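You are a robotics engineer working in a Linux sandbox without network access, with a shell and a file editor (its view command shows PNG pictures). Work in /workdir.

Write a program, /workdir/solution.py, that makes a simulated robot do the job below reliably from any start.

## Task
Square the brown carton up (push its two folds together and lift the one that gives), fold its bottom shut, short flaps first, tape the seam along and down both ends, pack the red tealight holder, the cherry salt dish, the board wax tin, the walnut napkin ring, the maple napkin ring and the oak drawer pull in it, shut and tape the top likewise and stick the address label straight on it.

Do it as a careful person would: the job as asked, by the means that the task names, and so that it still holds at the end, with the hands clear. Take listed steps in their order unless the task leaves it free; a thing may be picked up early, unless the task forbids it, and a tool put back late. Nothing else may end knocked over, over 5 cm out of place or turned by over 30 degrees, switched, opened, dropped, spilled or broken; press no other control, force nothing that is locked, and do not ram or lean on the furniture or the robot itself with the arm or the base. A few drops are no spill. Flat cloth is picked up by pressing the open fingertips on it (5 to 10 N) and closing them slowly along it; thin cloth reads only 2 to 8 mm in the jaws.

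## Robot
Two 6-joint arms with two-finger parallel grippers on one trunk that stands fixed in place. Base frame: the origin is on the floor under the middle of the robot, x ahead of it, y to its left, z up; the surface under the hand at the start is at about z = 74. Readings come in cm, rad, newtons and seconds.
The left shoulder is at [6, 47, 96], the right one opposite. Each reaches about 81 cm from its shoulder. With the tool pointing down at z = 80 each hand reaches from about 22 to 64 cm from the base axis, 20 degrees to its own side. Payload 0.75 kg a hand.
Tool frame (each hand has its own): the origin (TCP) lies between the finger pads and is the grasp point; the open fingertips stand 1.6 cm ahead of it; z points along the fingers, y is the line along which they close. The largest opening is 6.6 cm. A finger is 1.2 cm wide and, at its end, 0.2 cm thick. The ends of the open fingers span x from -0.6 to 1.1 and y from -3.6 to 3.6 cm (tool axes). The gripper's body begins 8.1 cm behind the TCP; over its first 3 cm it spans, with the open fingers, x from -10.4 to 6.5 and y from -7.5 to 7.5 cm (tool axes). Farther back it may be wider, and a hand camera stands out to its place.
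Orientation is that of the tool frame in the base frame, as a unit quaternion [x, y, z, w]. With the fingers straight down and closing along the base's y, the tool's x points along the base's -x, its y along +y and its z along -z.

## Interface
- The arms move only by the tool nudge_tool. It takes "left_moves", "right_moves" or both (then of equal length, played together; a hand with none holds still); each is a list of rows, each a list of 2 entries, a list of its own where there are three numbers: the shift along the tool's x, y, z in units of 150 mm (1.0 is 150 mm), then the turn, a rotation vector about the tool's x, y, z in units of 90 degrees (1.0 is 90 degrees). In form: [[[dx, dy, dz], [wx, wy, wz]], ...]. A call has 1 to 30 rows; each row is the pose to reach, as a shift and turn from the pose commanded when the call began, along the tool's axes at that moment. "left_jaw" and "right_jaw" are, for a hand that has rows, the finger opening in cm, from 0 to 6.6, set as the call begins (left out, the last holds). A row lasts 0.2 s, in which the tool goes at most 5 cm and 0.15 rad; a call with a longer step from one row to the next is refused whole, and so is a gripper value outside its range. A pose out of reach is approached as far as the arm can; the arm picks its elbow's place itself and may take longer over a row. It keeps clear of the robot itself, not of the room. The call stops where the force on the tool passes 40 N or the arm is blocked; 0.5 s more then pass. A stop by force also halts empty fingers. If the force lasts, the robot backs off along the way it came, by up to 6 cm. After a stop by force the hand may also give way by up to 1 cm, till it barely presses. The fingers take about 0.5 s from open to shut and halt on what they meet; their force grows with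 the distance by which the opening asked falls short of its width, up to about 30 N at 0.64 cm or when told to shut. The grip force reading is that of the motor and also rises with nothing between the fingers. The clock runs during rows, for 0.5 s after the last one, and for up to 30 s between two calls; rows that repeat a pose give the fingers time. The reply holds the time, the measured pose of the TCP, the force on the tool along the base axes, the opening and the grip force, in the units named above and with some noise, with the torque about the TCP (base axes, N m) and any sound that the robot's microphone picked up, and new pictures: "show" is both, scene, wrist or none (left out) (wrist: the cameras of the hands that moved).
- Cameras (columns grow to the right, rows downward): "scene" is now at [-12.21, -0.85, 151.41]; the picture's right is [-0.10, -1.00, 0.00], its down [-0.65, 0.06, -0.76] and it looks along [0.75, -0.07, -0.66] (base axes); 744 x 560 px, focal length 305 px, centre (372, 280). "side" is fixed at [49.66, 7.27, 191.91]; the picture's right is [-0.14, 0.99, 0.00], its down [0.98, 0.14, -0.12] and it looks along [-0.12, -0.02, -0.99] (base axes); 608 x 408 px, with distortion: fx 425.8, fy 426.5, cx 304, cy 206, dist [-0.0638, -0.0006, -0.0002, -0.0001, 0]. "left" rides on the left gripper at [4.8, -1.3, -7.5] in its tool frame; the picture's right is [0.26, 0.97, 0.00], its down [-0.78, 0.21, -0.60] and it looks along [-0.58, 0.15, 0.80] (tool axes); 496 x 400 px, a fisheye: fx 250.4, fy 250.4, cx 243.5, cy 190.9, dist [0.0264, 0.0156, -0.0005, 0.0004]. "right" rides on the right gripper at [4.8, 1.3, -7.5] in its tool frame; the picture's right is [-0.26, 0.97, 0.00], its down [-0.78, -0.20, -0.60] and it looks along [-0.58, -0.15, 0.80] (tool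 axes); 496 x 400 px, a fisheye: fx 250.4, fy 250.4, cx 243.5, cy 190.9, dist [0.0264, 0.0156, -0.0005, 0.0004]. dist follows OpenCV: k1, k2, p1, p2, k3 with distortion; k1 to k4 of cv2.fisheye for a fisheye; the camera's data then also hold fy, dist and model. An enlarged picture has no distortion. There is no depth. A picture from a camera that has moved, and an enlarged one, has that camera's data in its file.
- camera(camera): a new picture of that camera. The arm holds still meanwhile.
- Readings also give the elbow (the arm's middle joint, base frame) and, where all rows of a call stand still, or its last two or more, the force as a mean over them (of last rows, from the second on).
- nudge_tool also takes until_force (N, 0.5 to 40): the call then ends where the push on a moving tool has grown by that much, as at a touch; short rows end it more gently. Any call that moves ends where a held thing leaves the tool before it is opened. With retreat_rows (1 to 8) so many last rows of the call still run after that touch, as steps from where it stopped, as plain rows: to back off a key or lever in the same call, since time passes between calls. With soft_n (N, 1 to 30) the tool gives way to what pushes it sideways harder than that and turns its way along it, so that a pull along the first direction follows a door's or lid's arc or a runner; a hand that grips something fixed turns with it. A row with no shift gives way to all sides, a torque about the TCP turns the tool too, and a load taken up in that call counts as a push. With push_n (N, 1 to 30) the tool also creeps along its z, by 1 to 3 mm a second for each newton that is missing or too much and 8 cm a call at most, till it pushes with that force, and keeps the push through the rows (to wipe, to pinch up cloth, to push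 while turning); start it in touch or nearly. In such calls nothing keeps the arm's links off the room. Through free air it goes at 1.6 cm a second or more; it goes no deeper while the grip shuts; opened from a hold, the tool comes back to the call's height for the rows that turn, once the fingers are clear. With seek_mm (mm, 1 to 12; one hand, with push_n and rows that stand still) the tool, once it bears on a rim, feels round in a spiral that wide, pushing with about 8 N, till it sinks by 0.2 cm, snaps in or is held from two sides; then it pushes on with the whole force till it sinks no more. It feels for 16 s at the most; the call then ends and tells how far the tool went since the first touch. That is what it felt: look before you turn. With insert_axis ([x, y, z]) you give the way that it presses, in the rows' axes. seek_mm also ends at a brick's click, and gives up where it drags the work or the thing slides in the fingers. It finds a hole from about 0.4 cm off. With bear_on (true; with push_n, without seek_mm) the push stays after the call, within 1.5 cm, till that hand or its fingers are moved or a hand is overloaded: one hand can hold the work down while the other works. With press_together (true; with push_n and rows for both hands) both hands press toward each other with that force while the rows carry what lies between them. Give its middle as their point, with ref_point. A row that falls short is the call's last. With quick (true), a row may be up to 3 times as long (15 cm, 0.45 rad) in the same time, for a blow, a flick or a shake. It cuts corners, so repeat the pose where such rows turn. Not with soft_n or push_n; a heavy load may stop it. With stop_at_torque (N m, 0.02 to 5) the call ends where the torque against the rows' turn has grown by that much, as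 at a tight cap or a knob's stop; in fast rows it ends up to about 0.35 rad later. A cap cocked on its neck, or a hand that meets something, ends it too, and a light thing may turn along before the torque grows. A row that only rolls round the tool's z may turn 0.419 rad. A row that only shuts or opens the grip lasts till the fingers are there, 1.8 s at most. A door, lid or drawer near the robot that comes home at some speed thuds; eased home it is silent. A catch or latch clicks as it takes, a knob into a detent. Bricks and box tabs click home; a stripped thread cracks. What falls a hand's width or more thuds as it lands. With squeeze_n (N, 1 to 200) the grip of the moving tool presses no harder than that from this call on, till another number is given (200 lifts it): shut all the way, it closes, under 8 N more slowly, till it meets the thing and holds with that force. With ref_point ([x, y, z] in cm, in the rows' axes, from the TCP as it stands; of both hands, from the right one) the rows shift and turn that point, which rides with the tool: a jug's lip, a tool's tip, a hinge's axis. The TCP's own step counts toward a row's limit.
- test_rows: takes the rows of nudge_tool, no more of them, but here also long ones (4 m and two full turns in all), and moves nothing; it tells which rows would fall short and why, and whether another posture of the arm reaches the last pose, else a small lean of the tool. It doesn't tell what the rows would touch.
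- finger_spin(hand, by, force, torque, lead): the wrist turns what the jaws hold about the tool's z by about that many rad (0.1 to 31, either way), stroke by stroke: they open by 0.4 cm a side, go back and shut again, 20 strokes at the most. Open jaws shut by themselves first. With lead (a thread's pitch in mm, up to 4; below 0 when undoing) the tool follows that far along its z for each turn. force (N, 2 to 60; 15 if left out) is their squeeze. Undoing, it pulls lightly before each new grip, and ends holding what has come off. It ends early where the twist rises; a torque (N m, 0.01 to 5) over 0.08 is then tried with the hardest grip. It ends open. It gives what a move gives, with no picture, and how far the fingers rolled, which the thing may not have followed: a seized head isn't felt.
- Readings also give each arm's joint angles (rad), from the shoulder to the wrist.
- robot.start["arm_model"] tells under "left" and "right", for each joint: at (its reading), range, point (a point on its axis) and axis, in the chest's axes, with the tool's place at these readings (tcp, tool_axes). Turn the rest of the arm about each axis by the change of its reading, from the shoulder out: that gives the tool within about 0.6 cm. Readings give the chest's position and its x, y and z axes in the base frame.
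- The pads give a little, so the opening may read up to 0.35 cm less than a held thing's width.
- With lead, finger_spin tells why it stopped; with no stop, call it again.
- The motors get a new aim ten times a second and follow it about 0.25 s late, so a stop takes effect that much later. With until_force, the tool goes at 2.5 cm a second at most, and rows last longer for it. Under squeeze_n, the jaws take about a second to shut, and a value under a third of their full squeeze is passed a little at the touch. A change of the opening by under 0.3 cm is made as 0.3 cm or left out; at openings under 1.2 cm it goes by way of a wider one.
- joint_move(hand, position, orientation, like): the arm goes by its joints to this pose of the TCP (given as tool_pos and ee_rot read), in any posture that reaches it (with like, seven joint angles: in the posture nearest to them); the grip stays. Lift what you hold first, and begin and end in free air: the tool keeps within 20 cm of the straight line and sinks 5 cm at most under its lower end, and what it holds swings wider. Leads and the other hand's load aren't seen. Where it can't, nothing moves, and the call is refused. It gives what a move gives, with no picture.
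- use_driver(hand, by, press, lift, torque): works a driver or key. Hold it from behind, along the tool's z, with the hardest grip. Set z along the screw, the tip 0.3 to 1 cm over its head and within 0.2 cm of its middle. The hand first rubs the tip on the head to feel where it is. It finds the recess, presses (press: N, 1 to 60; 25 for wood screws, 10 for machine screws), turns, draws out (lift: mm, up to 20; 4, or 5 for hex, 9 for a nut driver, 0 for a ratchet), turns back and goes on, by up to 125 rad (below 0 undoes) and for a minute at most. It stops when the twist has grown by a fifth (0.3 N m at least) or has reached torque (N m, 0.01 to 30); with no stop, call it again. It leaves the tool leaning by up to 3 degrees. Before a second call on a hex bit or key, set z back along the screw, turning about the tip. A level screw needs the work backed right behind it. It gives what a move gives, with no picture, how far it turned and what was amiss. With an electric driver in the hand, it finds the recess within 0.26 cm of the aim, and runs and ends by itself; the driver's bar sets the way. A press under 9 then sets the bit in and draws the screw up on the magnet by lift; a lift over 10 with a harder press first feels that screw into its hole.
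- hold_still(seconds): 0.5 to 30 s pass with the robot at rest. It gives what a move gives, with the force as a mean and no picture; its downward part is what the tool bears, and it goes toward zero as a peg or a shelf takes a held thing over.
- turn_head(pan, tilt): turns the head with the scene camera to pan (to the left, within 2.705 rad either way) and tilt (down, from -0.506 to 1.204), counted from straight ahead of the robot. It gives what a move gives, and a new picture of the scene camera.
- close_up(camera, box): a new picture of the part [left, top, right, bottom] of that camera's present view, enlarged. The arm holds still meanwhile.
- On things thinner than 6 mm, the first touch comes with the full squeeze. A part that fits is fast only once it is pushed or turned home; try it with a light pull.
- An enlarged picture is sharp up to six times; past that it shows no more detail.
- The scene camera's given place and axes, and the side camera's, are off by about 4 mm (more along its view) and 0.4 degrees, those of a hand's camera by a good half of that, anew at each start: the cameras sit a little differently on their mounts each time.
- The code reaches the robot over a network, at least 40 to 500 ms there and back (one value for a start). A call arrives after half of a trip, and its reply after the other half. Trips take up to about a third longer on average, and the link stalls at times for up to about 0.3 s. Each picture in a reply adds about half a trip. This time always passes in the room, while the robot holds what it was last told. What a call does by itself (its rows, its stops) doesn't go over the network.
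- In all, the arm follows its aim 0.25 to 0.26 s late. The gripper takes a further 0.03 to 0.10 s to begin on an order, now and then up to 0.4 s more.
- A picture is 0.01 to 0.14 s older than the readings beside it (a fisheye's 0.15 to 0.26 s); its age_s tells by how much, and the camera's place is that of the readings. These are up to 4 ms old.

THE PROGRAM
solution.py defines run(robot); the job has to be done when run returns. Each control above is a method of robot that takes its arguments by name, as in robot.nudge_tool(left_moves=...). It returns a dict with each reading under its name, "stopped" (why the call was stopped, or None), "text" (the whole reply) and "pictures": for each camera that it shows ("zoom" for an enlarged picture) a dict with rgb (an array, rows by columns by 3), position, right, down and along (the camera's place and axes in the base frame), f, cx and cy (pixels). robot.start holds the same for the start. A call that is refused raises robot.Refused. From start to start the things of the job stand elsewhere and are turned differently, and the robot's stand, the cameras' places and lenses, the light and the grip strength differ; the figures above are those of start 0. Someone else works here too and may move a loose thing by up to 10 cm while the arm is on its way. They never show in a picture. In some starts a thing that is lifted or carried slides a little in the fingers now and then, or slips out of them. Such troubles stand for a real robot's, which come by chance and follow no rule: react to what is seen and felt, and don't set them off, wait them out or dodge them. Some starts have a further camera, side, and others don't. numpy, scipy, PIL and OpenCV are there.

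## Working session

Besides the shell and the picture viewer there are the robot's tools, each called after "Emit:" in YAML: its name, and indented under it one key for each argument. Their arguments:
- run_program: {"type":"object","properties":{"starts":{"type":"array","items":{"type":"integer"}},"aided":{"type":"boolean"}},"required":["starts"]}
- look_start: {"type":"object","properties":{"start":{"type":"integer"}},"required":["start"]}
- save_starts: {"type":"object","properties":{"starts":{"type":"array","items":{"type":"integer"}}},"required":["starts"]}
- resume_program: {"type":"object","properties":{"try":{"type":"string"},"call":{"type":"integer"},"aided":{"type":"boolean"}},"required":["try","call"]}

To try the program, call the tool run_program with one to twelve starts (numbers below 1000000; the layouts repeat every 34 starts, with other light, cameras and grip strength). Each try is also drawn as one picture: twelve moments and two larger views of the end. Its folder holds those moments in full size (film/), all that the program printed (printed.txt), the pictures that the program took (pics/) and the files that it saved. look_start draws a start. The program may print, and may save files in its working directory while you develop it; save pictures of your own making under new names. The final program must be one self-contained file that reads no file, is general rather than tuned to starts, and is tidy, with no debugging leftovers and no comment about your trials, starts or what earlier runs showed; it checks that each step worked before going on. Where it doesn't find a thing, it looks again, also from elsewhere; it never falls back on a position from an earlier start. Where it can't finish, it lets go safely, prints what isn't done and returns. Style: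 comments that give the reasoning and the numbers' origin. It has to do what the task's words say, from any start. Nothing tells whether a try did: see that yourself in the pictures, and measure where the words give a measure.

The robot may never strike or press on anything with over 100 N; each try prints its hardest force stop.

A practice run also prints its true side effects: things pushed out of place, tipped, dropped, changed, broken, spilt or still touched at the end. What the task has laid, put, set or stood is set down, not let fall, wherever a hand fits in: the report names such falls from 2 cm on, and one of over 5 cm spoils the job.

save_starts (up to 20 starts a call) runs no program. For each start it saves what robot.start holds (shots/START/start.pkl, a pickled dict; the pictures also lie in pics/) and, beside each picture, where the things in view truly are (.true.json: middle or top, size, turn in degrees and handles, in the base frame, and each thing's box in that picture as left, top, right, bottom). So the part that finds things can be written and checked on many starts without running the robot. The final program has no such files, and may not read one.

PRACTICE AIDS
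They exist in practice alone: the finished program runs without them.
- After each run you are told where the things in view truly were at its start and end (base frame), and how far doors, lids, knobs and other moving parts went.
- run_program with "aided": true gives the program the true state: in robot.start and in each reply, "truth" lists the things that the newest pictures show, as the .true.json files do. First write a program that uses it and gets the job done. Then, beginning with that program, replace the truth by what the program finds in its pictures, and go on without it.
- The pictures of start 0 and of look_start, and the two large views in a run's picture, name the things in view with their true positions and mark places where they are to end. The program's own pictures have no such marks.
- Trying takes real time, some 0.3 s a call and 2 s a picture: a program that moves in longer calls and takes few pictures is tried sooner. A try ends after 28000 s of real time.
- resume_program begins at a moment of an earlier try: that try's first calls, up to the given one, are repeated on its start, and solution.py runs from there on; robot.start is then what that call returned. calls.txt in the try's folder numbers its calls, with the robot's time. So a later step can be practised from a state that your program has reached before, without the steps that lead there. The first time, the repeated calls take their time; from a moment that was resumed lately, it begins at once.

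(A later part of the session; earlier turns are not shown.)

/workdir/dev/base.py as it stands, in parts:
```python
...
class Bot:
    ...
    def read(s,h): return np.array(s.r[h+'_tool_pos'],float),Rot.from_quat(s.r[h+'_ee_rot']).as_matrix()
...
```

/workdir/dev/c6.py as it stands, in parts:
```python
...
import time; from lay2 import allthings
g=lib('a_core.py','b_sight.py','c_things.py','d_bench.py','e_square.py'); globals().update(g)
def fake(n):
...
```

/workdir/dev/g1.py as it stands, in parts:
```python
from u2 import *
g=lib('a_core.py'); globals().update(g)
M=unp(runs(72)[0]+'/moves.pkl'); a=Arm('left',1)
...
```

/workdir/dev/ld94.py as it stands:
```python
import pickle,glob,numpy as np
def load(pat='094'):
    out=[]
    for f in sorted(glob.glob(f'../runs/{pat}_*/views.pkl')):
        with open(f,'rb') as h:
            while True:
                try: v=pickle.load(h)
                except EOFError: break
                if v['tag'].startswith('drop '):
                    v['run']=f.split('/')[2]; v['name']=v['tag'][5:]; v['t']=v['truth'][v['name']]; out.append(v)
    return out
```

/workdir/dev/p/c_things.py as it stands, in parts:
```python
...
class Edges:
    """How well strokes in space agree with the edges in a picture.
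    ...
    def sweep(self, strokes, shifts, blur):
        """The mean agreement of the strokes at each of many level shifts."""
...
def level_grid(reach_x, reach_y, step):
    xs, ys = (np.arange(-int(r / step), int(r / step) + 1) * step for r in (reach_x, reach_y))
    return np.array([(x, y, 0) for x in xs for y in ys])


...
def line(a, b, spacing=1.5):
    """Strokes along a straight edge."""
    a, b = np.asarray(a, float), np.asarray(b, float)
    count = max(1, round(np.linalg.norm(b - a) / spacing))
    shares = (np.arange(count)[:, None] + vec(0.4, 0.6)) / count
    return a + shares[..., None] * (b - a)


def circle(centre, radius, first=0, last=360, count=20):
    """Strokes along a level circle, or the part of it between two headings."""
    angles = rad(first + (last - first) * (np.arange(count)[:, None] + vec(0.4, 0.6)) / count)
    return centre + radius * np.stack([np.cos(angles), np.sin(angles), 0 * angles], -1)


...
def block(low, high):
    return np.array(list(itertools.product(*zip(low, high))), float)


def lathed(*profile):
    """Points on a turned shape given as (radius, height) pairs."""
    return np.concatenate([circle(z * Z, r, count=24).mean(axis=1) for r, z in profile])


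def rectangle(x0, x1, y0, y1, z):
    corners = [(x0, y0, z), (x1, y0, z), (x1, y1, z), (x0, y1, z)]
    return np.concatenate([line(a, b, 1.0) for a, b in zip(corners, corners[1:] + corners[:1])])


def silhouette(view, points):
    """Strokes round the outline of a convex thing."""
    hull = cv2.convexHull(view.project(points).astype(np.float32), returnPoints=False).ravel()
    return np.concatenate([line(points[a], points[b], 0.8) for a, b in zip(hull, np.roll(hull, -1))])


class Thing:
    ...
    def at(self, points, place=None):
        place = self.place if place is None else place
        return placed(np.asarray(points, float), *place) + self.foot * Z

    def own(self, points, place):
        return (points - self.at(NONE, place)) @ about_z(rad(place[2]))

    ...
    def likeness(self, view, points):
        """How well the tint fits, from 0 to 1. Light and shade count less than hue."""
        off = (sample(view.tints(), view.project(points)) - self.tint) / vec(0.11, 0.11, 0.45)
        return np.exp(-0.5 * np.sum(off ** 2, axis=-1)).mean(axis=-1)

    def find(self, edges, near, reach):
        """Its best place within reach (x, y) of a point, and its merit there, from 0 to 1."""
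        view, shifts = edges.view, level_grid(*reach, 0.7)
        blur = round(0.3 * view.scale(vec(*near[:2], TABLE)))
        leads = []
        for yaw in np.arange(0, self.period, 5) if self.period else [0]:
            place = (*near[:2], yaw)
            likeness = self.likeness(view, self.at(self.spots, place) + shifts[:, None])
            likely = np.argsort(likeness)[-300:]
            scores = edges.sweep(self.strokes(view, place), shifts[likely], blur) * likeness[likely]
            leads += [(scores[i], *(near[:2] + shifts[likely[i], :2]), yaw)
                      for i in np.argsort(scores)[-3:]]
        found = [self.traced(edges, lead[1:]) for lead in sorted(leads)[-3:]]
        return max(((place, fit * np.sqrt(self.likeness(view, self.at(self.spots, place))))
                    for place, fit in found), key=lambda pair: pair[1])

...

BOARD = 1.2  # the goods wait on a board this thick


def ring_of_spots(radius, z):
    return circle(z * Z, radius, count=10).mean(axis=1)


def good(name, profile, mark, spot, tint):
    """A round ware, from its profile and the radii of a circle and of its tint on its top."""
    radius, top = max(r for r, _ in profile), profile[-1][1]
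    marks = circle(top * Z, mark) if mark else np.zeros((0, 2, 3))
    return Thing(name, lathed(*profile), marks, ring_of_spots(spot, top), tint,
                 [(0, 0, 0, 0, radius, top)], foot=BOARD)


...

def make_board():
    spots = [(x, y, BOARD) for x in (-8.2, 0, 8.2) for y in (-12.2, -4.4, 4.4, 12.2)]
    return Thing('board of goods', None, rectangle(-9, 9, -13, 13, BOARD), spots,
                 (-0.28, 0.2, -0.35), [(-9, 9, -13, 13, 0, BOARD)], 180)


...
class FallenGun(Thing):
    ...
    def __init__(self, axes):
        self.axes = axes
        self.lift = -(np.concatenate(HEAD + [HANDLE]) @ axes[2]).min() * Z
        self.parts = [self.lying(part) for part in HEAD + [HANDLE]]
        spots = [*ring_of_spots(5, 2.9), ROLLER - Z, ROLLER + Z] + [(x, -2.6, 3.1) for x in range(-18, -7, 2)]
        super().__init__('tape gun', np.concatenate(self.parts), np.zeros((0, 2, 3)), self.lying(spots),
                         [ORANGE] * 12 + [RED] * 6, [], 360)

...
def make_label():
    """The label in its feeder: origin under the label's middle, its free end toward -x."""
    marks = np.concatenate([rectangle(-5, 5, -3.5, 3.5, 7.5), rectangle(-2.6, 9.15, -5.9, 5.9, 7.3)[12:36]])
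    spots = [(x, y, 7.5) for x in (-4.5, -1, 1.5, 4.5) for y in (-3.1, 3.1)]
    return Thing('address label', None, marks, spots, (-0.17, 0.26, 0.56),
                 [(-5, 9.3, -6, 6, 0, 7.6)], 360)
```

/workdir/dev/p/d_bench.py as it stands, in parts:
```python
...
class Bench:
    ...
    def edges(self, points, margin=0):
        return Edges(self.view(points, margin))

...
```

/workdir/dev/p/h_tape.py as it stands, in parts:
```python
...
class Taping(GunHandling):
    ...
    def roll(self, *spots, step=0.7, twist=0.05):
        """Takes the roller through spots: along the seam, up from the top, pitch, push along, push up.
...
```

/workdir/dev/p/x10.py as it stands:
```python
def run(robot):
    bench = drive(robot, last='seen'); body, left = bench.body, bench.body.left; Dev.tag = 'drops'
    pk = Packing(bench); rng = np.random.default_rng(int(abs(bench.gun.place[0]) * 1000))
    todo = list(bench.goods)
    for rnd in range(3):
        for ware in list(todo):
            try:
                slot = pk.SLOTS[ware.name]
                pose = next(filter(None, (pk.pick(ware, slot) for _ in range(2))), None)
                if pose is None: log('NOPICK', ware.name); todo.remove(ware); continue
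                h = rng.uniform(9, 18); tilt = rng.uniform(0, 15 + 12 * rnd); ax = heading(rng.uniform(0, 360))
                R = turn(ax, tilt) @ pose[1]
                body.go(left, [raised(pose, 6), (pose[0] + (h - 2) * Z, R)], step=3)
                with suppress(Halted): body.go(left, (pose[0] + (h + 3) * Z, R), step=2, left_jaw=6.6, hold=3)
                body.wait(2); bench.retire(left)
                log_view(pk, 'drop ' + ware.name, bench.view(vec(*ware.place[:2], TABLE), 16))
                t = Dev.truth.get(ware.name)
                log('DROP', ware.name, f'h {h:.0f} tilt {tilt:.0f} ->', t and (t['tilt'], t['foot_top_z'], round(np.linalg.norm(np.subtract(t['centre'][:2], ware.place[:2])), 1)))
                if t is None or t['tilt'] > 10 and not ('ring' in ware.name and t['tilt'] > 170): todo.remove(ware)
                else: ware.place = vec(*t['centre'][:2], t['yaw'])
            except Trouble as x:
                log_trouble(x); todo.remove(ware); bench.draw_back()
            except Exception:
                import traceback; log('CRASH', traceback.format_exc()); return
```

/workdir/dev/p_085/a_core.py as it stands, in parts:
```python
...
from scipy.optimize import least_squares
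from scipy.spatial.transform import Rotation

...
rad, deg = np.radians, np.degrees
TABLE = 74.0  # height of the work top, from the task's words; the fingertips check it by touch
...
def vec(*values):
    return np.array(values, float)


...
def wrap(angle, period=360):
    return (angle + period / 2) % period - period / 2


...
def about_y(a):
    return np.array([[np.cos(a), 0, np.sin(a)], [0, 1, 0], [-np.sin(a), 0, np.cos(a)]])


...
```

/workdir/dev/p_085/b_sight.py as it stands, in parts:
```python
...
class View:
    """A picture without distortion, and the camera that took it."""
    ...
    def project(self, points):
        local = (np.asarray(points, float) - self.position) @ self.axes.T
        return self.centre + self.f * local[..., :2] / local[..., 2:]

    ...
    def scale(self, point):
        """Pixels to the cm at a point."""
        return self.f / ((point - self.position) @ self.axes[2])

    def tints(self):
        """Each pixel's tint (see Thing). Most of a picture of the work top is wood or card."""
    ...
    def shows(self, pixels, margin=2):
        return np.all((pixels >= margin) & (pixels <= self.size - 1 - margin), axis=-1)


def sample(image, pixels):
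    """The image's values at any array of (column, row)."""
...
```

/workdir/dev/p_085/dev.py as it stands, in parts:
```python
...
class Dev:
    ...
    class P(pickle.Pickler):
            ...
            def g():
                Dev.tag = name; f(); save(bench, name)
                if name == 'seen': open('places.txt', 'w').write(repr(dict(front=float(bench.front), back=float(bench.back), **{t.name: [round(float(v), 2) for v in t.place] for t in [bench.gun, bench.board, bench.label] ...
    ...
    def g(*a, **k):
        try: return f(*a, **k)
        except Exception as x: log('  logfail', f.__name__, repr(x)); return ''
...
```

View /tmp/t.png

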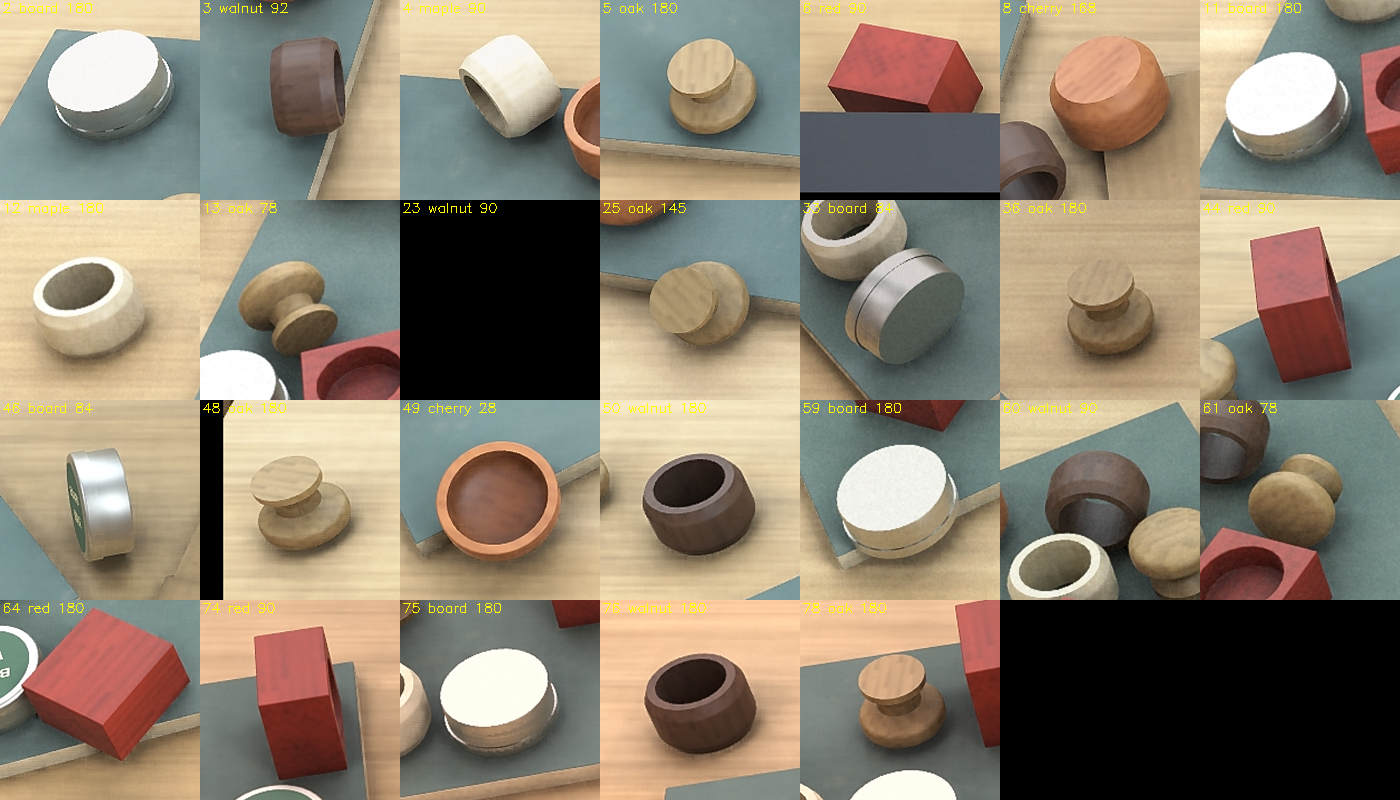

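```bash
cd /workdir/dev; cp -r p p_094; python3 - <<'E'
import re
s=open('p/c_things.py').read()
a=s.index("def good(name, profile"); b=s.index("def make_board():")
new='''class Ware(Thing):
    """One of the goods, made of convex parts on an upright axis.

    After a fall it may rest upside down or on its side, that is, tilted about its y.
    """

    def __init__(self, name, parts, mark, spot, tint, period=0, side=90, under=None):
        """Takes the radii of a circle and of the tint on its top, its tilt on its side, and the
        tint of all but the top if that differs."""
        self.name, self.upright, self.foot, self.place = name, parts, BOARD, None
        self.mark, self.spot, self.tints, self.symmetry = mark, spot, (tint, under or tint), period
        self.tilts = (0, 180, side)
        self.rest(0)

    def rest(self, tilt):
        R, points = about_y(rad(tilt)), np.concatenate(self.upright)
        radius, top = points[:, 1].max(), points[:, 2].max()
        shift = -vec(R[0, 2] * top / 2, 0, (points @ R[2]).min())
        self.parts = [part @ R.T + shift for part in self.upright]
        self.solid, self.tilt, self.on_side = np.concatenate(self.parts), tilt, tilt % 180 > 0
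        length, _, height = self.solid.max(axis=0)
        foot = cv2.convexHull(points[points[:, 2] == 0, :2].astype(np.float32))[:, 0] @ [X, Y]
        self.ends = [(-R[:, 2], outline(foot) @ R.T + shift)]
        if self.mark:
            self.ends.append((R[:, 2], circle(top * Z, self.mark) @ R.T + shift))
        self.marks, self.tint = NO_STROKES, vec(*self.tints[tilt > 0])
        self.spots = ring_of_spots(0.8 if self.on_side else self.spot, height - 0.3 * self.on_side)
        self.period = 360 if self.on_side else self.symmetry
        self.bulk = [(-length, length, -radius, radius, 0, height) if self.period else (0, 0, 0, 0, radius, height)]

    def strokes(self, view, place):
        """Its parts' outlines, and what marks the end that faces the camera."""
        camera = self.own(view.position, place)
        return np.concatenate([silhouette(view, self.at(part, place)) for part in self.parts]
                              + [self.at(marks, place) for way, marks in self.ends if way @ camera > 0])


# Sizes and tints are those of the wares, the gun and the label as the scene camera shows them.
def make_goods():
    """In the task's order."""
    barrel = [lathed((2.1, 0), (2.44, 1), (2.44, 2), (2.1, 3))]
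    return [
        Ware('red tealight holder', [block((-2.6, -2.6, 0), (2.6, 2.6, 3.4))], 2, 2.3, (0.4, 0.19, -0.58), 90),
        Ware('cherry salt dish', [lathed((2.1, 0), (2.77, 0.75), (2.77, 3))], 2.33, 2.55, (0.19, -0.02, -0.16)),
        Ware('board wax tin', [lathed((2.6, 0), (2.7, 2.3))], 2.3, 1.8, (-0.4, 0.1, -0.3), under=WHITE),
        Ware('walnut napkin ring', barrel, 1.68, 1.85, (-0.01, 0.17, -0.48)),
        Ware('maple napkin ring', barrel, 1.68, 1.85, (-0.11, 0.15, 0.24)),
        Ware('oak drawer pull', [lathed((2.08, 2.9), (1.3, 3.5)), lathed((1.6, 0), (1.6, 0.4))], None, 1.0, (0, 0, -0.09), side=78)]


'''
s=s[:a]+new+s[b:]
s=s.replace('''def rectangle(x0, x1, y0, y1, z):
    corners = [(x0, y0, z), (x1, y0, z), (x1, y1, z), (x0, y1, z)]
    return np.concatenate([line(a, b, 1.0) for a, b in zip(corners, corners[1:] + corners[:1])])
''','''def outline(corners, spacing=1.0):
    return np.concatenate([line(a, b, spacing) for a, b in zip(corners, np.roll(corners, -1, axis=0))])


def rectangle(x0, x1, y0, y1, z):
    return outline([(x0, y0, z), (x1, y0, z), (x1, y1, z), (x0, y1, z)])
''')
s=s.replace('''    return np.concatenate([line(points[a], points[b], 0.8) for a, b in zip(hull, np.roll(hull, -1))])
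''','''    return outline(points[hull], 0.8)
''')
s=s.replace("BOARD = 1.2  # the goods wait on a board this thick\n","BOARD = 1.2  # the goods wait on a board this thick\nWHITE = (-0.17, 0.26, 0.56)\nNO_STROKES = np.zeros((0, 2, 3))\n")
s=s.replace("np.concatenate(self.parts), np.zeros((0, 2, 3))","np.concatenate(self.parts), NO_STROKES").replace("spots, (-0.17, 0.26, 0.56),","spots, WHITE,")
open('p/c_things.py','w').write(s)
E
cat > t94.py <<'E'
import sys,time
from ld94 import *
exec(''.join(open('p/'+f).read() for f in ('a_core.py','b_sight.py','c_things.py')))
from multiprocessing import Pool
vs=load()
def one(i):
    v=vs[i]; t=v['t']
    if not 70<t['foot_top_z'][0]<80: return None
    view=View(v); e=Edges(view); w=[g for g in make_goods() if g.name==v['name']][0]
    if not view.shows(view.project(np.array(t['centre'])),20): return None
    w.foot=BOARD if t['foot_top_z'][0]>74.1 else 0
    o=f"{i:2d} {w.name[:6]} t{t['tilt']:3.0f} "; t0=time.time(); res=[]
    for tilt in w.tilts:
        w.rest(tilt); p,m=w.find(e,np.array(t['centre'])+[4,-3,0],(12,12)); res.append((m,tilt,p))
        tint=np.median(sample(view.tints(),view.project(w.at(w.spots,p))),axis=0)
        o+=f"| {m:.2f} d{np.linalg.norm(p[:2]-t['centre'][:2]):4.1f} l{w.likeness(view,w.at(w.spots,p)):.2f} "
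    m,tilt,p=max(res,key=lambda r:r[0]); w.rest(tilt)
    c=view.project(np.array(t['centre'])); s=view.scale(np.array(t['centre'])); M=np.array([[16/s,0,80-c[0]*16/s],[0,16/s,80-c[1]*16/s]])
    im=cv2.warpAffine(v['rgb'],M,(160,160),flags=cv2.INTER_CUBIC)
    for q in view.project(w.strokes(view,p).mean(1))@M[:,:2].T+M[:,2]: cv2.circle(im,tuple(int(round(x)) for x in q),1,(0,255,0),-1)
    cv2.putText(im,f"{i} {tilt} {m:.2f}",(2,12),0,0.45,(255,0,255),1)
    ok=np.linalg.norm(p[:2]-t['centre'][:2])<1 and (abs(tilt-t['tilt'])<30 or 'ring' in w.name and abs(wrap(tilt-t['tilt'],180))<30)
    return o+f"-> {tilt} {'' if ok else 'BAD'} {time.time()-t0:.1f}s",im,t['tilt']>10 or not ok
with Pool(8) as P: rs=[r for r in P.map(one,range(len(vs))) if r]
for r in rs:
    if r[2] or len(sys.argv)>1: print(r[0])
tiles=[r[1] for r in rs if r[2]]
while len(tiles)%9: tiles.append(tiles[0]*0)
cv2.imwrite('/tmp/t.png',np.vstack([np.hstack(tiles[i:i+9]) for i in range(0,len(tiles),9)])[...,::-1])
E
OMP_NUM_THREADS=1 python3 t94.py all
```

```text
 0 red te t  0 | 0.87 d 0.9 l0.84 | 0.86 d 0.9 l0.84 | 0.18 d 2.5 l0.70 -> 0  1.6s
 1 cherry t  0 | 0.85 d 0.9 l0.94 | 0.46 d 1.1 l0.70 | 0.28 d 2.1 l0.28 -> 0  0.9s
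 2 board  t180 | 0.08 d 6.8 l0.24 | 0.45 d 1.0 l0.32 | 0.27 d 1.4 l0.32 -> 180 BAD 1.3s
 3 walnut t 92 | 0.21 d 1.4 l0.50 | 0.24 d 1.3 l0.53 | 0.82 d 0.8 l0.88 -> 90  1.3s
 4 maple  t 90 | 0.30 d 9.4 l0.90 | 0.39 d 9.4 l0.90 | 0.73 d 1.0 l0.94 -> 90  1.4s
 5 oak dr t180 | 0.32 d 0.7 l0.99 | 0.74 d 0.9 l0.99 | 0.71 d 0.8 l0.99 -> 180  1.5s
 6 red te t 90 | 0.12 d 1.5 l0.28 | 0.27 d 1.1 l0.41 | 0.43 d 0.7 l0.55 -> 90  1.6s
 7 cherry t  0 | 0.86 d 1.0 l0.94 | 0.44 d 1.2 l0.65 | 0.27 d 2.2 l0.27 -> 0  1.5s
 8 cherry t168 | 0.34 d 0.7 l0.49 | 0.24 d 1.3 l0.31 | 0.52 d 0.8 l0.98 -> 90 BAD 1.4s
 9 red te t  0 | 0.94 d 0.7 l0.96 | 0.92 d 0.7 l0.96 | 0.35 d 2.8 l0.65 -> 0  1.8s
10 cherry t  0 | 0.86 d 0.7 l0.98 | 0.52 d 0.6 l0.82 | 0.09 d 1.9 l0.03 -> 0  1.4s
11 board  t180 | 0.08 d12.1 l0.25 | 0.63 d 0.6 l0.61 | 0.39 d 1.9 l0.62 -> 180  1.4s
12 maple  t180 | 0.68 d 0.6 l0.96 | 0.63 d 0.6 l0.96 | 0.11 d 1.7 l0.07 -> 0  1.4s
13 oak dr t 78 | 0.45 d14.4 l0.89 | 0.31 d14.2 l0.90 | 0.54 d14.4 l0.87 -> 78 BAD 1.6s
14 red te t  0 | 0.93 d 0.6 l0.95 | 0.91 d 0.6 l0.95 | 0.44 d 3.0 l0.74 -> 0  1.7s
15 cherry t  0 | 0.87 d 0.7 l0.97 | 0.48 d 0.5 l0.79 | 0.16 d 1.6 l0.09 -> 0  1.5s
16 maple  t  0 | 0.70 d 0.6 l0.95 | 0.62 d 0.6 l0.95 | 0.10 d 1.8 l0.05 -> 0  1.3s
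17 red te t  0 | 0.93 d 0.7 l0.95 | 0.91 d 0.7 l0.95 | 0.44 d 2.9 l0.72 -> 0  1.7s
18 cherry t  0 | 0.89 d 0.7 l0.98 | 0.51 d 0.6 l0.80 | 0.14 d 1.5 l0.08 -> 0  1.4s
19 maple  t  0 | 0.67 d 0.7 l0.94 | 0.60 d 0.7 l0.94 | 0.11 d 2.1 l0.06 -> 0  1.4s
20 red te t  0 | 0.89 d 0.2 l0.86 | 0.89 d 0.2 l0.86 | 0.34 d 2.8 l0.54 -> 0  1.7s
21 cherry t  0 | 0.92 d 0.1 l0.98 | 0.33 d 0.6 l0.29 | 0.32 d 0.8 l0.24 -> 0  1.3s
22 board  t  0 | 0.81 d 0.2 l0.95 | 0.10 d 0.2 l0.01 | 0.13 d 1.7 l0.06 -> 0  1.4s
25 oak dr t145 | 0.11 d 6.2 l0.95 | 0.16 d 6.2 l0.95 | 0.23 d15.5 l0.93 -> 78 BAD 1.6s
26 red te t  0 | 0.84 d 0.2 l0.86 | 0.85 d 0.2 l0.87 | 0.22 d 2.1 l0.44 -> 180 BAD 1.7s
28 board  t  0 | 0.83 d 0.5 l0.92 | 0.12 d 0.5 l0.02 | 0.14 d 2.0 l0.06 -> 0  1.4s
29 red te t  0 | 0.00 d20.0 l0.00 | 0.00 d19.6 l0.00 | 0.00 d11.0 l0.00 -> 180 BAD 1.7s
30 board  t  0 | 0.10 d 5.8 l0.31 | 0.66 d14.1 l0.69 | 0.44 d12.2 l0.69 -> 180 BAD 1.4s
31 red te t  0 | 0.91 d 0.6 l0.90 | 0.91 d 0.6 l0.90 | 0.43 d 3.3 l0.72 -> 0  1.7s
32 cherry t  0 | 0.91 d 0.6 l0.97 | 0.47 d 0.4 l0.76 | 0.26 d 1.4 l0.21 -> 0  1.2s
33 board  t 84 | 0.12 d 6.0 l0.24 | 0.26 d 7.0 l0.24 | 0.39 d 0.6 l0.55 -> 90  1.4s
34 walnut t  0 | 0.86 d 0.7 l0.98 | 0.78 d 0.7 l0.98 | 0.06 d 2.2 l0.01 -> 0  1.3s
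35 maple  t  0 | 0.73 d 0.6 l0.86 | 0.69 d 0.6 l0.86 | 0.34 d 7.1 l0.73 -> 0  1.3s
36 oak dr t180 | 0.26 d 0.4 l0.99 | 0.42 d 0.7 l0.99 | 0.37 d 0.3 l0.99 -> 180  1.5s
37 red te t  0 | 0.87 d 0.7 l0.87 | 0.85 d 0.7 l0.86 | 0.41 d 3.2 l0.62 -> 0  1.6s
38 cherry t  0 | 0.87 d 0.6 l0.97 | 0.48 d 0.4 l0.81 | 0.27 d 1.4 l0.23 -> 0  1.3s
40 maple  t  0 | 0.71 d 1.8 l0.85 | 0.67 d 1.8 l0.85 | 0.35 d 8.1 l0.71 -> 0 BAD 1.3s
41 red te t  0 | 0.63 d 1.6 l0.78 | 0.60 d 1.6 l0.78 | 0.28 d 1.8 l0.36 -> 0 BAD 1.7s
42 cherry t  0 | 0.90 d 0.9 l0.97 | 0.53 d 0.6 l0.78 | 0.26 d 1.6 l0.21 -> 0  1.3s
43 maple  t  0 | 0.19 d 7.0 l0.45 | 0.23 d 7.2 l0.47 | 0.32 d 8.0 l0.69 -> 90 BAD 1.2s
44 red te t 90 | 0.16 d 2.1 l0.47 | 0.34 d 2.0 l0.63 | 0.90 d 0.3 l0.92 -> 90  1.6s
45 cherry t  0 | 0.94 d 0.2 l0.97 | 0.33 d 0.5 l0.26 | 0.16 d 1.1 l0.09 -> 0  1.3s
46 board  t 84 | 0.08 d12.0 l0.37 | 0.15 d 1.8 l0.37 | 0.56 d 0.3 l0.66 -> 90  1.3s
47 walnut t  0 | 0.88 d 0.3 l0.97 | 0.84 d 0.3 l0.97 | 0.40 d13.5 l0.34 -> 0  1.2s
48 oak dr t180 | 0.34 d 1.0 l0.97 | 0.66 d 0.3 l0.98 | 0.37 d 0.7 l0.97 -> 180  1.5s
49 cherry t 28 | 0.46 d 0.4 l0.58 | 0.36 d 0.6 l0.55 | 0.30 d 0.2 l0.35 -> 0  1.3s
50 walnut t180 | 0.94 d 0.3 l0.98 | 0.92 d 0.3 l0.98 | 0.12 d 1.3 l0.03 -> 0  1.2s
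52 red te t  0 | 0.91 d 0.1 l0.94 | 0.91 d 0.1 l0.94 | 0.58 d 2.6 l0.77 -> 0  1.6s
53 cherry t  0 | 0.89 d 0.1 l0.99 | 0.44 d 0.3 l0.70 | 0.27 d 0.9 l0.23 -> 0  1.3s
54 board  t  0 | 0.87 d 0.1 l0.99 | 0.24 d 9.6 l0.17 | 0.15 d 1.0 l0.06 -> 0  1.2s
55 walnut t  0 | 0.86 d 0.1 l0.98 | 0.80 d 0.1 l0.98 | 0.06 d 1.4 l0.01 -> 0  1.4s
56 oak dr t  0 | 0.65 d 0.1 l0.99 | 0.35 d 0.5 l0.99 | 0.57 d 0.2 l0.99 -> 0  1.6s
57 red te t  0 | 0.91 d 0.1 l0.96 | 0.90 d 0.1 l0.96 | 0.21 d 3.3 l0.88 -> 0  1.6s
58 cherry t  0 | 0.89 d 0.1 l0.99 | 0.47 d 0.3 l0.74 | 0.09 d 1.4 l0.03 -> 0  1.3s
59 board  t180 | 0.10 d 5.2 l0.28 | 0.70 d 0.1 l0.60 | 0.45 d 1.5 l0.59 -> 180  1.4s
60 walnut t 90 | 0.36 d 5.0 l0.20 | 0.38 d 1.1 l0.58 | 0.61 d 0.1 l0.95 -> 90  1.3s
61 oak dr t 78 | 0.16 d16.1 l0.96 | 0.10 d20.2 l0.99 | 0.40 d16.4 l0.97 -> 78 BAD 1.6s
62 red te t  0 | 0.95 d 0.1 l0.98 | 0.95 d 0.1 l0.98 | 0.33 d 2.5 l0.59 -> 180 BAD 1.5s
64 red te t180 | 0.53 d 1.1 l0.91 | 0.89 d 1.0 l0.91 | 0.44 d 1.1 l0.90 -> 180 BAD 1.7s
65 cherry t  0 | 0.89 d 1.1 l0.98 | 0.46 d 1.4 l0.78 | 0.26 d 0.7 l0.23 -> 0 BAD 1.4s
67 walnut t  0 | 0.89 d 1.9 l0.99 | 0.85 d 1.9 l0.99 | 0.09 d 1.2 l0.02 -> 0 BAD 1.3s
68 maple  t  0 | 0.29 d 3.7 l0.50 | 0.43 d 3.7 l0.69 | 0.85 d 4.1 l0.97 -> 90 BAD 1.3s
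69 oak dr t  0 | 0.64 d16.3 l0.99 | 0.34 d16.0 l0.98 | 0.64 d16.1 l0.98 -> 0 BAD 1.5s
70 cherry t  0 | 0.88 d 1.5 l0.98 | 0.46 d 1.6 l0.74 | 0.31 d 1.4 l0.26 -> 0 BAD 1.4s
71 walnut t  0 | 0.94 d10.2 l0.98 | 0.90 d10.2 l0.98 | 0.13 d 9.4 l0.04 -> 0 BAD 1.1s
72 cherry t  0 | 0.90 d 2.1 l0.98 | 0.45 d 2.2 l0.76 | 0.20 d 2.9 l0.22 -> 0 BAD 1.3s
73 walnut t  0 | 0.94 d12.4 l0.97 | 0.91 d12.4 l0.97 | 0.22 d11.4 l0.13 -> 0 BAD 1.2s
74 red te t 90 | 0.15 d 1.5 l0.46 | 0.35 d 2.0 l0.64 | 0.90 d 0.2 l0.92 -> 90  0.8s
75 board  t180 | 0.10 d 6.4 l0.34 | 0.68 d 0.2 l0.70 | 0.42 d 1.4 l0.70 -> 180  1.3s
76 walnut t180 | 0.94 d 0.3 l0.96 | 0.90 d 0.3 l0.96 | 0.11 d 1.5 l0.03 -> 0  1.2s
77 maple  t  0 | 0.89 d 0.1 l0.86 | 0.87 d 0.1 l0.86 | 0.40 d 6.0 l0.64 -> 0  0.6s
78 oak dr t180 | 0.39 d 0.5 l0.89 | 0.74 d 0.1 l0.99 | 0.37 d 0.4 l0.84 -> 180  1.3s
80 maple  t  0 | 0.25 d 5.9 l0.50 | 0.36 d 6.1 l0.64 | 0.40 d 6.4 l0.64 -> 90 BAD 0.4s
81 walnut t  0 | 0.96 d 0.3 l0.98 | 0.93 d 0.3 l0.98 | 0.10 d 1.8 l0.03 -> 0  1.2s
```

View /tmp/t.png

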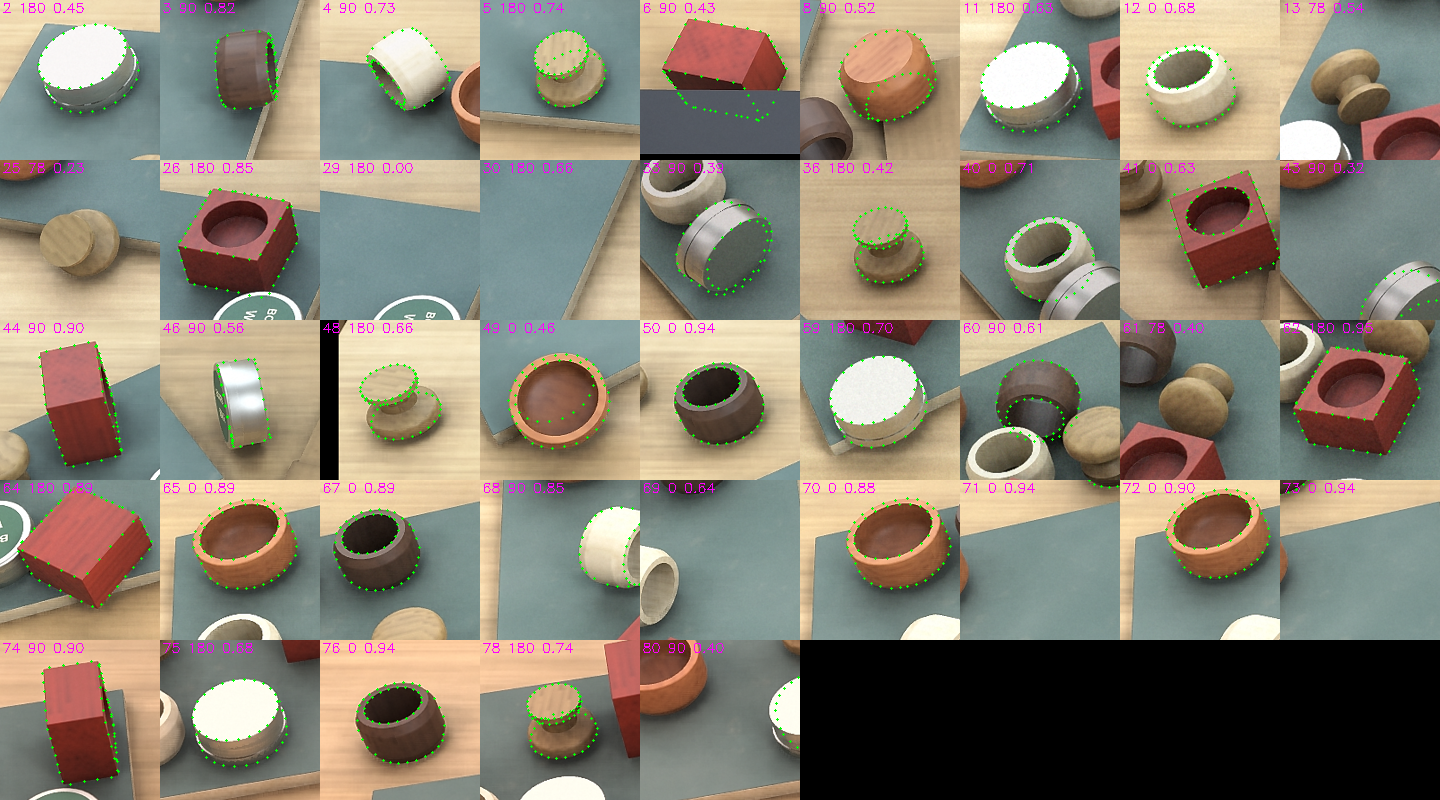

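```bash
cd /workdir/dev; python3 - <<'E'
s=open('p/c_things.py').read()
a=s.index("    def find(self, edges, near, reach):"); b=s.index("            scores = edges.sweep(self.strokes(view, place)")
s=s[:a]+'''    def find(self, edges, near, reach, taken=()):
        """Its best place within reach (x, y) of a point, and its merit there, from 0 to 1."""
        view, shifts = edges.view, level_grid(*reach, 0.7)
        for other in taken:  # places of things that look much alike
            shifts = shifts[np.linalg.norm(near[:2] + shifts[:, :2] - other[:2], axis=1) > 3]
        blur = round(0.3 * view.scale(vec(*near[:2], TABLE)))
        leads = []
        for yaw in np.arange(0, self.period, 5) if self.period else [0]:
            place = (*near[:2], yaw)
            likeness = self.likeness(view, self.at(self.spots, place) + shifts[:, None])
            likely = np.argsort(likeness)[-max(300, np.sum(likeness > 0.7)):]
'''+s[b:]
a=s.index('''        camera = self.own(view.position, place)'''); b=s.index("# Sizes and tints are those")
s=s[:a]+'''        camera = self.own(view.position, place)
        front, *behind = (self.at(part, place) for part in sorted(self.parts, key=lambda part: -part.mean(axis=0) @ camera))
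        strokes = [silhouette(view, front)] + [self.at(marks, place) for way, marks in self.ends if way @ camera > 0]
        for part in behind:
            edge = silhouette(view, part)
            strokes.append(edge[Delaunay(view.project(front)).find_simplex(view.project(edge[:, 0])) < 0])
        return np.concatenate(strokes)


'''+s[b:]
s=s.replace("[lathed((2.08, 2.9), (1.3, 3.5)), lathed((1.6, 0), (1.6, 0.4))]","[lathed((1.5, 2.2), (2.08, 2.7), (2.08, 2.9), (1.3, 3.5)), lathed((1.6, 0), (1.6, 0.4))]")
open('p/c_things.py','w').write(s)
s=open('p/a_core.py').read()
s=s.replace("from scipy.spatial.transform","from scipy.spatial import Delaunay\nfrom scipy.spatial.transform")
open('p/a_core.py','w').write(s)
s=open('t94.py').read()
s=s.replace("(12,12))","(16,16),[np.array(v['truth'][k]['centre']) for k in v['places'] if k!=w.name and k in v['truth']])").replace('''l{w.likeness(view,w.at(w.spots,p)):.2f} "''','''l{w.likeness(view,w.at(w.spots,p)):.2f} "+(str(tint.round(2)) if 'tin' in w.name and tilt and t['tilt']>10 else '')''').replace("<1 and","<1.3 and").replace("t['tilt']>10 or not ok","t['tilt']>10 or not ok or 'oak' in w.name")
open('t94.py','w').write(s)
E
OMP_NUM_THREADS=1 python3 t94.py
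```

```text
 2 board  t180 | 0.08 d 6.8 l0.24 | 0.45 d 1.0 l0.32 [-0.07  0.18  0.12]| 0.27 d 1.4 l0.32 [-0.07  0.18  0.12]-> 180  1.5s
 3 walnut t 92 | 0.21 d 1.4 l0.50 | 0.24 d 1.3 l0.53 | 0.82 d 0.8 l0.88 -> 90  1.6s
 4 maple  t 90 | 0.22 d 1.8 l0.59 | 0.28 d 1.7 l0.63 | 0.74 d 0.9 l0.94 -> 90  1.6s
 5 oak dr t180 | 0.39 d 0.8 l0.99 | 0.85 d 0.9 l0.99 | 0.66 d 0.8 l0.99 -> 180  3.0s
 6 red te t 90 | 0.12 d 1.5 l0.28 | 0.27 d 1.1 l0.41 | 0.43 d 0.7 l0.55 -> 90  2.2s
 8 cherry t168 | 0.34 d 0.7 l0.49 | 0.24 d 1.3 l0.31 | 0.52 d 0.8 l0.98 -> 90 BAD 1.6s
11 board  t180 | 0.08 d12.1 l0.25 | 0.63 d 0.6 l0.61 [-0.12  0.23  0.19]| 0.39 d 1.9 l0.62 [-0.12  0.23  0.2 ]-> 180  1.6s
12 maple  t180 | 0.68 d 0.6 l0.96 | 0.63 d 0.6 l0.96 | 0.11 d 1.7 l0.07 -> 0  1.6s
13 oak dr t 78 | 0.36 d14.5 l0.88 | 0.26 d14.2 l0.90 | 0.52 d14.3 l0.87 -> 78 BAD 2.8s
25 oak dr t145 | 0.16 d22.1 l0.87 | 0.16 d 6.1 l0.95 | 0.30 d20.6 l0.96 -> 78 BAD 2.8s
26 red te t  0 | 0.84 d 0.2 l0.86 | 0.85 d 0.2 l0.87 | 0.22 d 2.1 l0.44 -> 180 BAD 2.2s
29 red te t  0 | 0.02 d10.7 l0.02 | 0.03 d12.5 l0.05 | 0.03 d12.3 l0.08 -> 180 BAD 2.2s
30 board  t  0 | 0.10 d 5.8 l0.31 | 0.66 d14.1 l0.69 | 0.44 d12.2 l0.69 -> 180 BAD 1.6s
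33 board  t 84 | 0.12 d 6.0 l0.24 | 0.16 d 0.4 l0.20 [-0.13  0.18 -0.38]| 0.39 d 0.6 l0.55 [-0.12  0.24  0.15]-> 90  1.5s
36 oak dr t180 | 0.30 d 0.5 l0.99 | 0.50 d 0.7 l0.99 | 0.40 d 1.2 l0.99 -> 180  3.7s
40 maple  t  0 | 0.71 d 1.8 l0.85 | 0.67 d 1.8 l0.85 | 0.35 d 9.3 l0.56 -> 0 BAD 1.5s
41 red te t  0 | 0.63 d 1.6 l0.78 | 0.60 d 1.6 l0.78 | 0.28 d 1.8 l0.36 -> 0 BAD 1.8s
43 maple  t  0 | 0.10 d15.1 l0.48 | 0.09 d 9.2 l0.49 | 0.36 d 9.5 l0.56 -> 90 BAD 1.6s
44 red te t 90 | 0.16 d 2.1 l0.47 | 0.34 d 2.0 l0.63 | 0.90 d 0.3 l0.92 -> 90  1.5s
46 board  t 84 | 0.13 d12.4 l0.33 | 0.15 d 1.8 l0.37 [-0.11  0.19  0.11]| 0.56 d 0.3 l0.66 [-0.12  0.21  0.31]-> 90  1.6s
48 oak dr t180 | 0.26 d 1.2 l0.95 | 0.66 d 0.3 l0.98 | 0.38 d 0.9 l0.98 -> 180  5.0s
49 cherry t 28 | 0.46 d 0.4 l0.58 | 0.36 d 0.6 l0.55 | 0.30 d 0.2 l0.35 -> 0  1.8s
50 walnut t180 | 0.94 d 0.3 l0.98 | 0.92 d 0.3 l0.98 | 0.12 d 1.3 l0.03 -> 0  1.3s
56 oak dr t  0 | 0.77 d 0.1 l0.99 | 0.36 d 0.5 l0.99 | 0.61 d 0.1 l0.99 -> 0  2.8s
59 board  t180 | 0.10 d 5.2 l0.28 | 0.70 d 0.1 l0.60 [-0.12  0.22  0.2 ]| 0.45 d 1.5 l0.59 [-0.11  0.22  0.2 ]-> 180  1.5s
60 walnut t 90 | 0.26 d 1.4 l0.47 | 0.38 d 1.1 l0.58 | 0.61 d 0.1 l0.95 -> 90  1.6s
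61 oak dr t 78 | 0.19 d16.1 l0.96 | 0.14 d20.2 l0.95 | 0.45 d 1.4 l0.65 -> 78 BAD 2.6s
62 red te t  0 | 0.95 d 0.1 l0.98 | 0.95 d 0.1 l0.98 | 0.33 d 2.5 l0.59 -> 180 BAD 1.8s
64 red te t180 | 0.53 d 1.1 l0.91 | 0.89 d 1.0 l0.91 | 0.44 d 1.1 l0.90 -> 180  1.6s
67 walnut t  0 | 0.89 d 1.9 l0.99 | 0.85 d 1.9 l0.99 | 0.09 d 1.2 l0.02 -> 0 BAD 1.5s
68 maple  t  0 | 0.29 d 3.7 l0.50 | 0.43 d 3.7 l0.69 | 0.85 d 4.1 l0.97 -> 90 BAD 1.6s
69 oak dr t  0 | 0.73 d16.3 l0.99 | 0.37 d16.0 l0.98 | 0.66 d16.2 l0.98 -> 0 BAD 2.8s
70 cherry t  0 | 0.88 d 1.5 l0.98 | 0.46 d 1.6 l0.74 | 0.31 d 1.4 l0.26 -> 0 BAD 1.1s
71 walnut t  0 | 0.94 d10.2 l0.98 | 0.90 d10.2 l0.98 | 0.14 d23.5 l0.62 -> 0 BAD 0.7s
72 cherry t  0 | 0.90 d 2.1 l0.98 | 0.45 d 2.2 l0.76 | 0.20 d 2.9 l0.22 -> 0 BAD 1.7s
73 walnut t  0 | 0.94 d12.4 l0.97 | 0.91 d12.4 l0.97 | 0.22 d11.4 l0.13 -> 0 BAD 1.3s
74 red te t 90 | 0.15 d 1.5 l0.46 | 0.35 d 2.0 l0.64 | 0.90 d 0.2 l0.92 -> 90  1.0s
75 board  t180 | 0.10 d 6.4 l0.34 | 0.68 d 0.2 l0.70 [-0.21  0.19  0.35]| 0.42 d 1.4 l0.70 [-0.21  0.19  0.35]-> 180  1.4s
76 walnut t180 | 0.94 d 0.3 l0.96 | 0.90 d 0.3 l0.96 | 0.11 d 1.5 l0.03 -> 0  1.0s
78 oak dr t180 | 0.32 d 0.6 l0.78 | 0.81 d 0.1 l0.99 | 0.48 d 0.2 l0.99 -> 180  2.6s
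80 maple  t  0 | 0.17 d 6.0 l0.58 | 0.24 d 6.1 l0.65 | 0.30 d 6.1 l0.64 -> 90 BAD 0.6s
```

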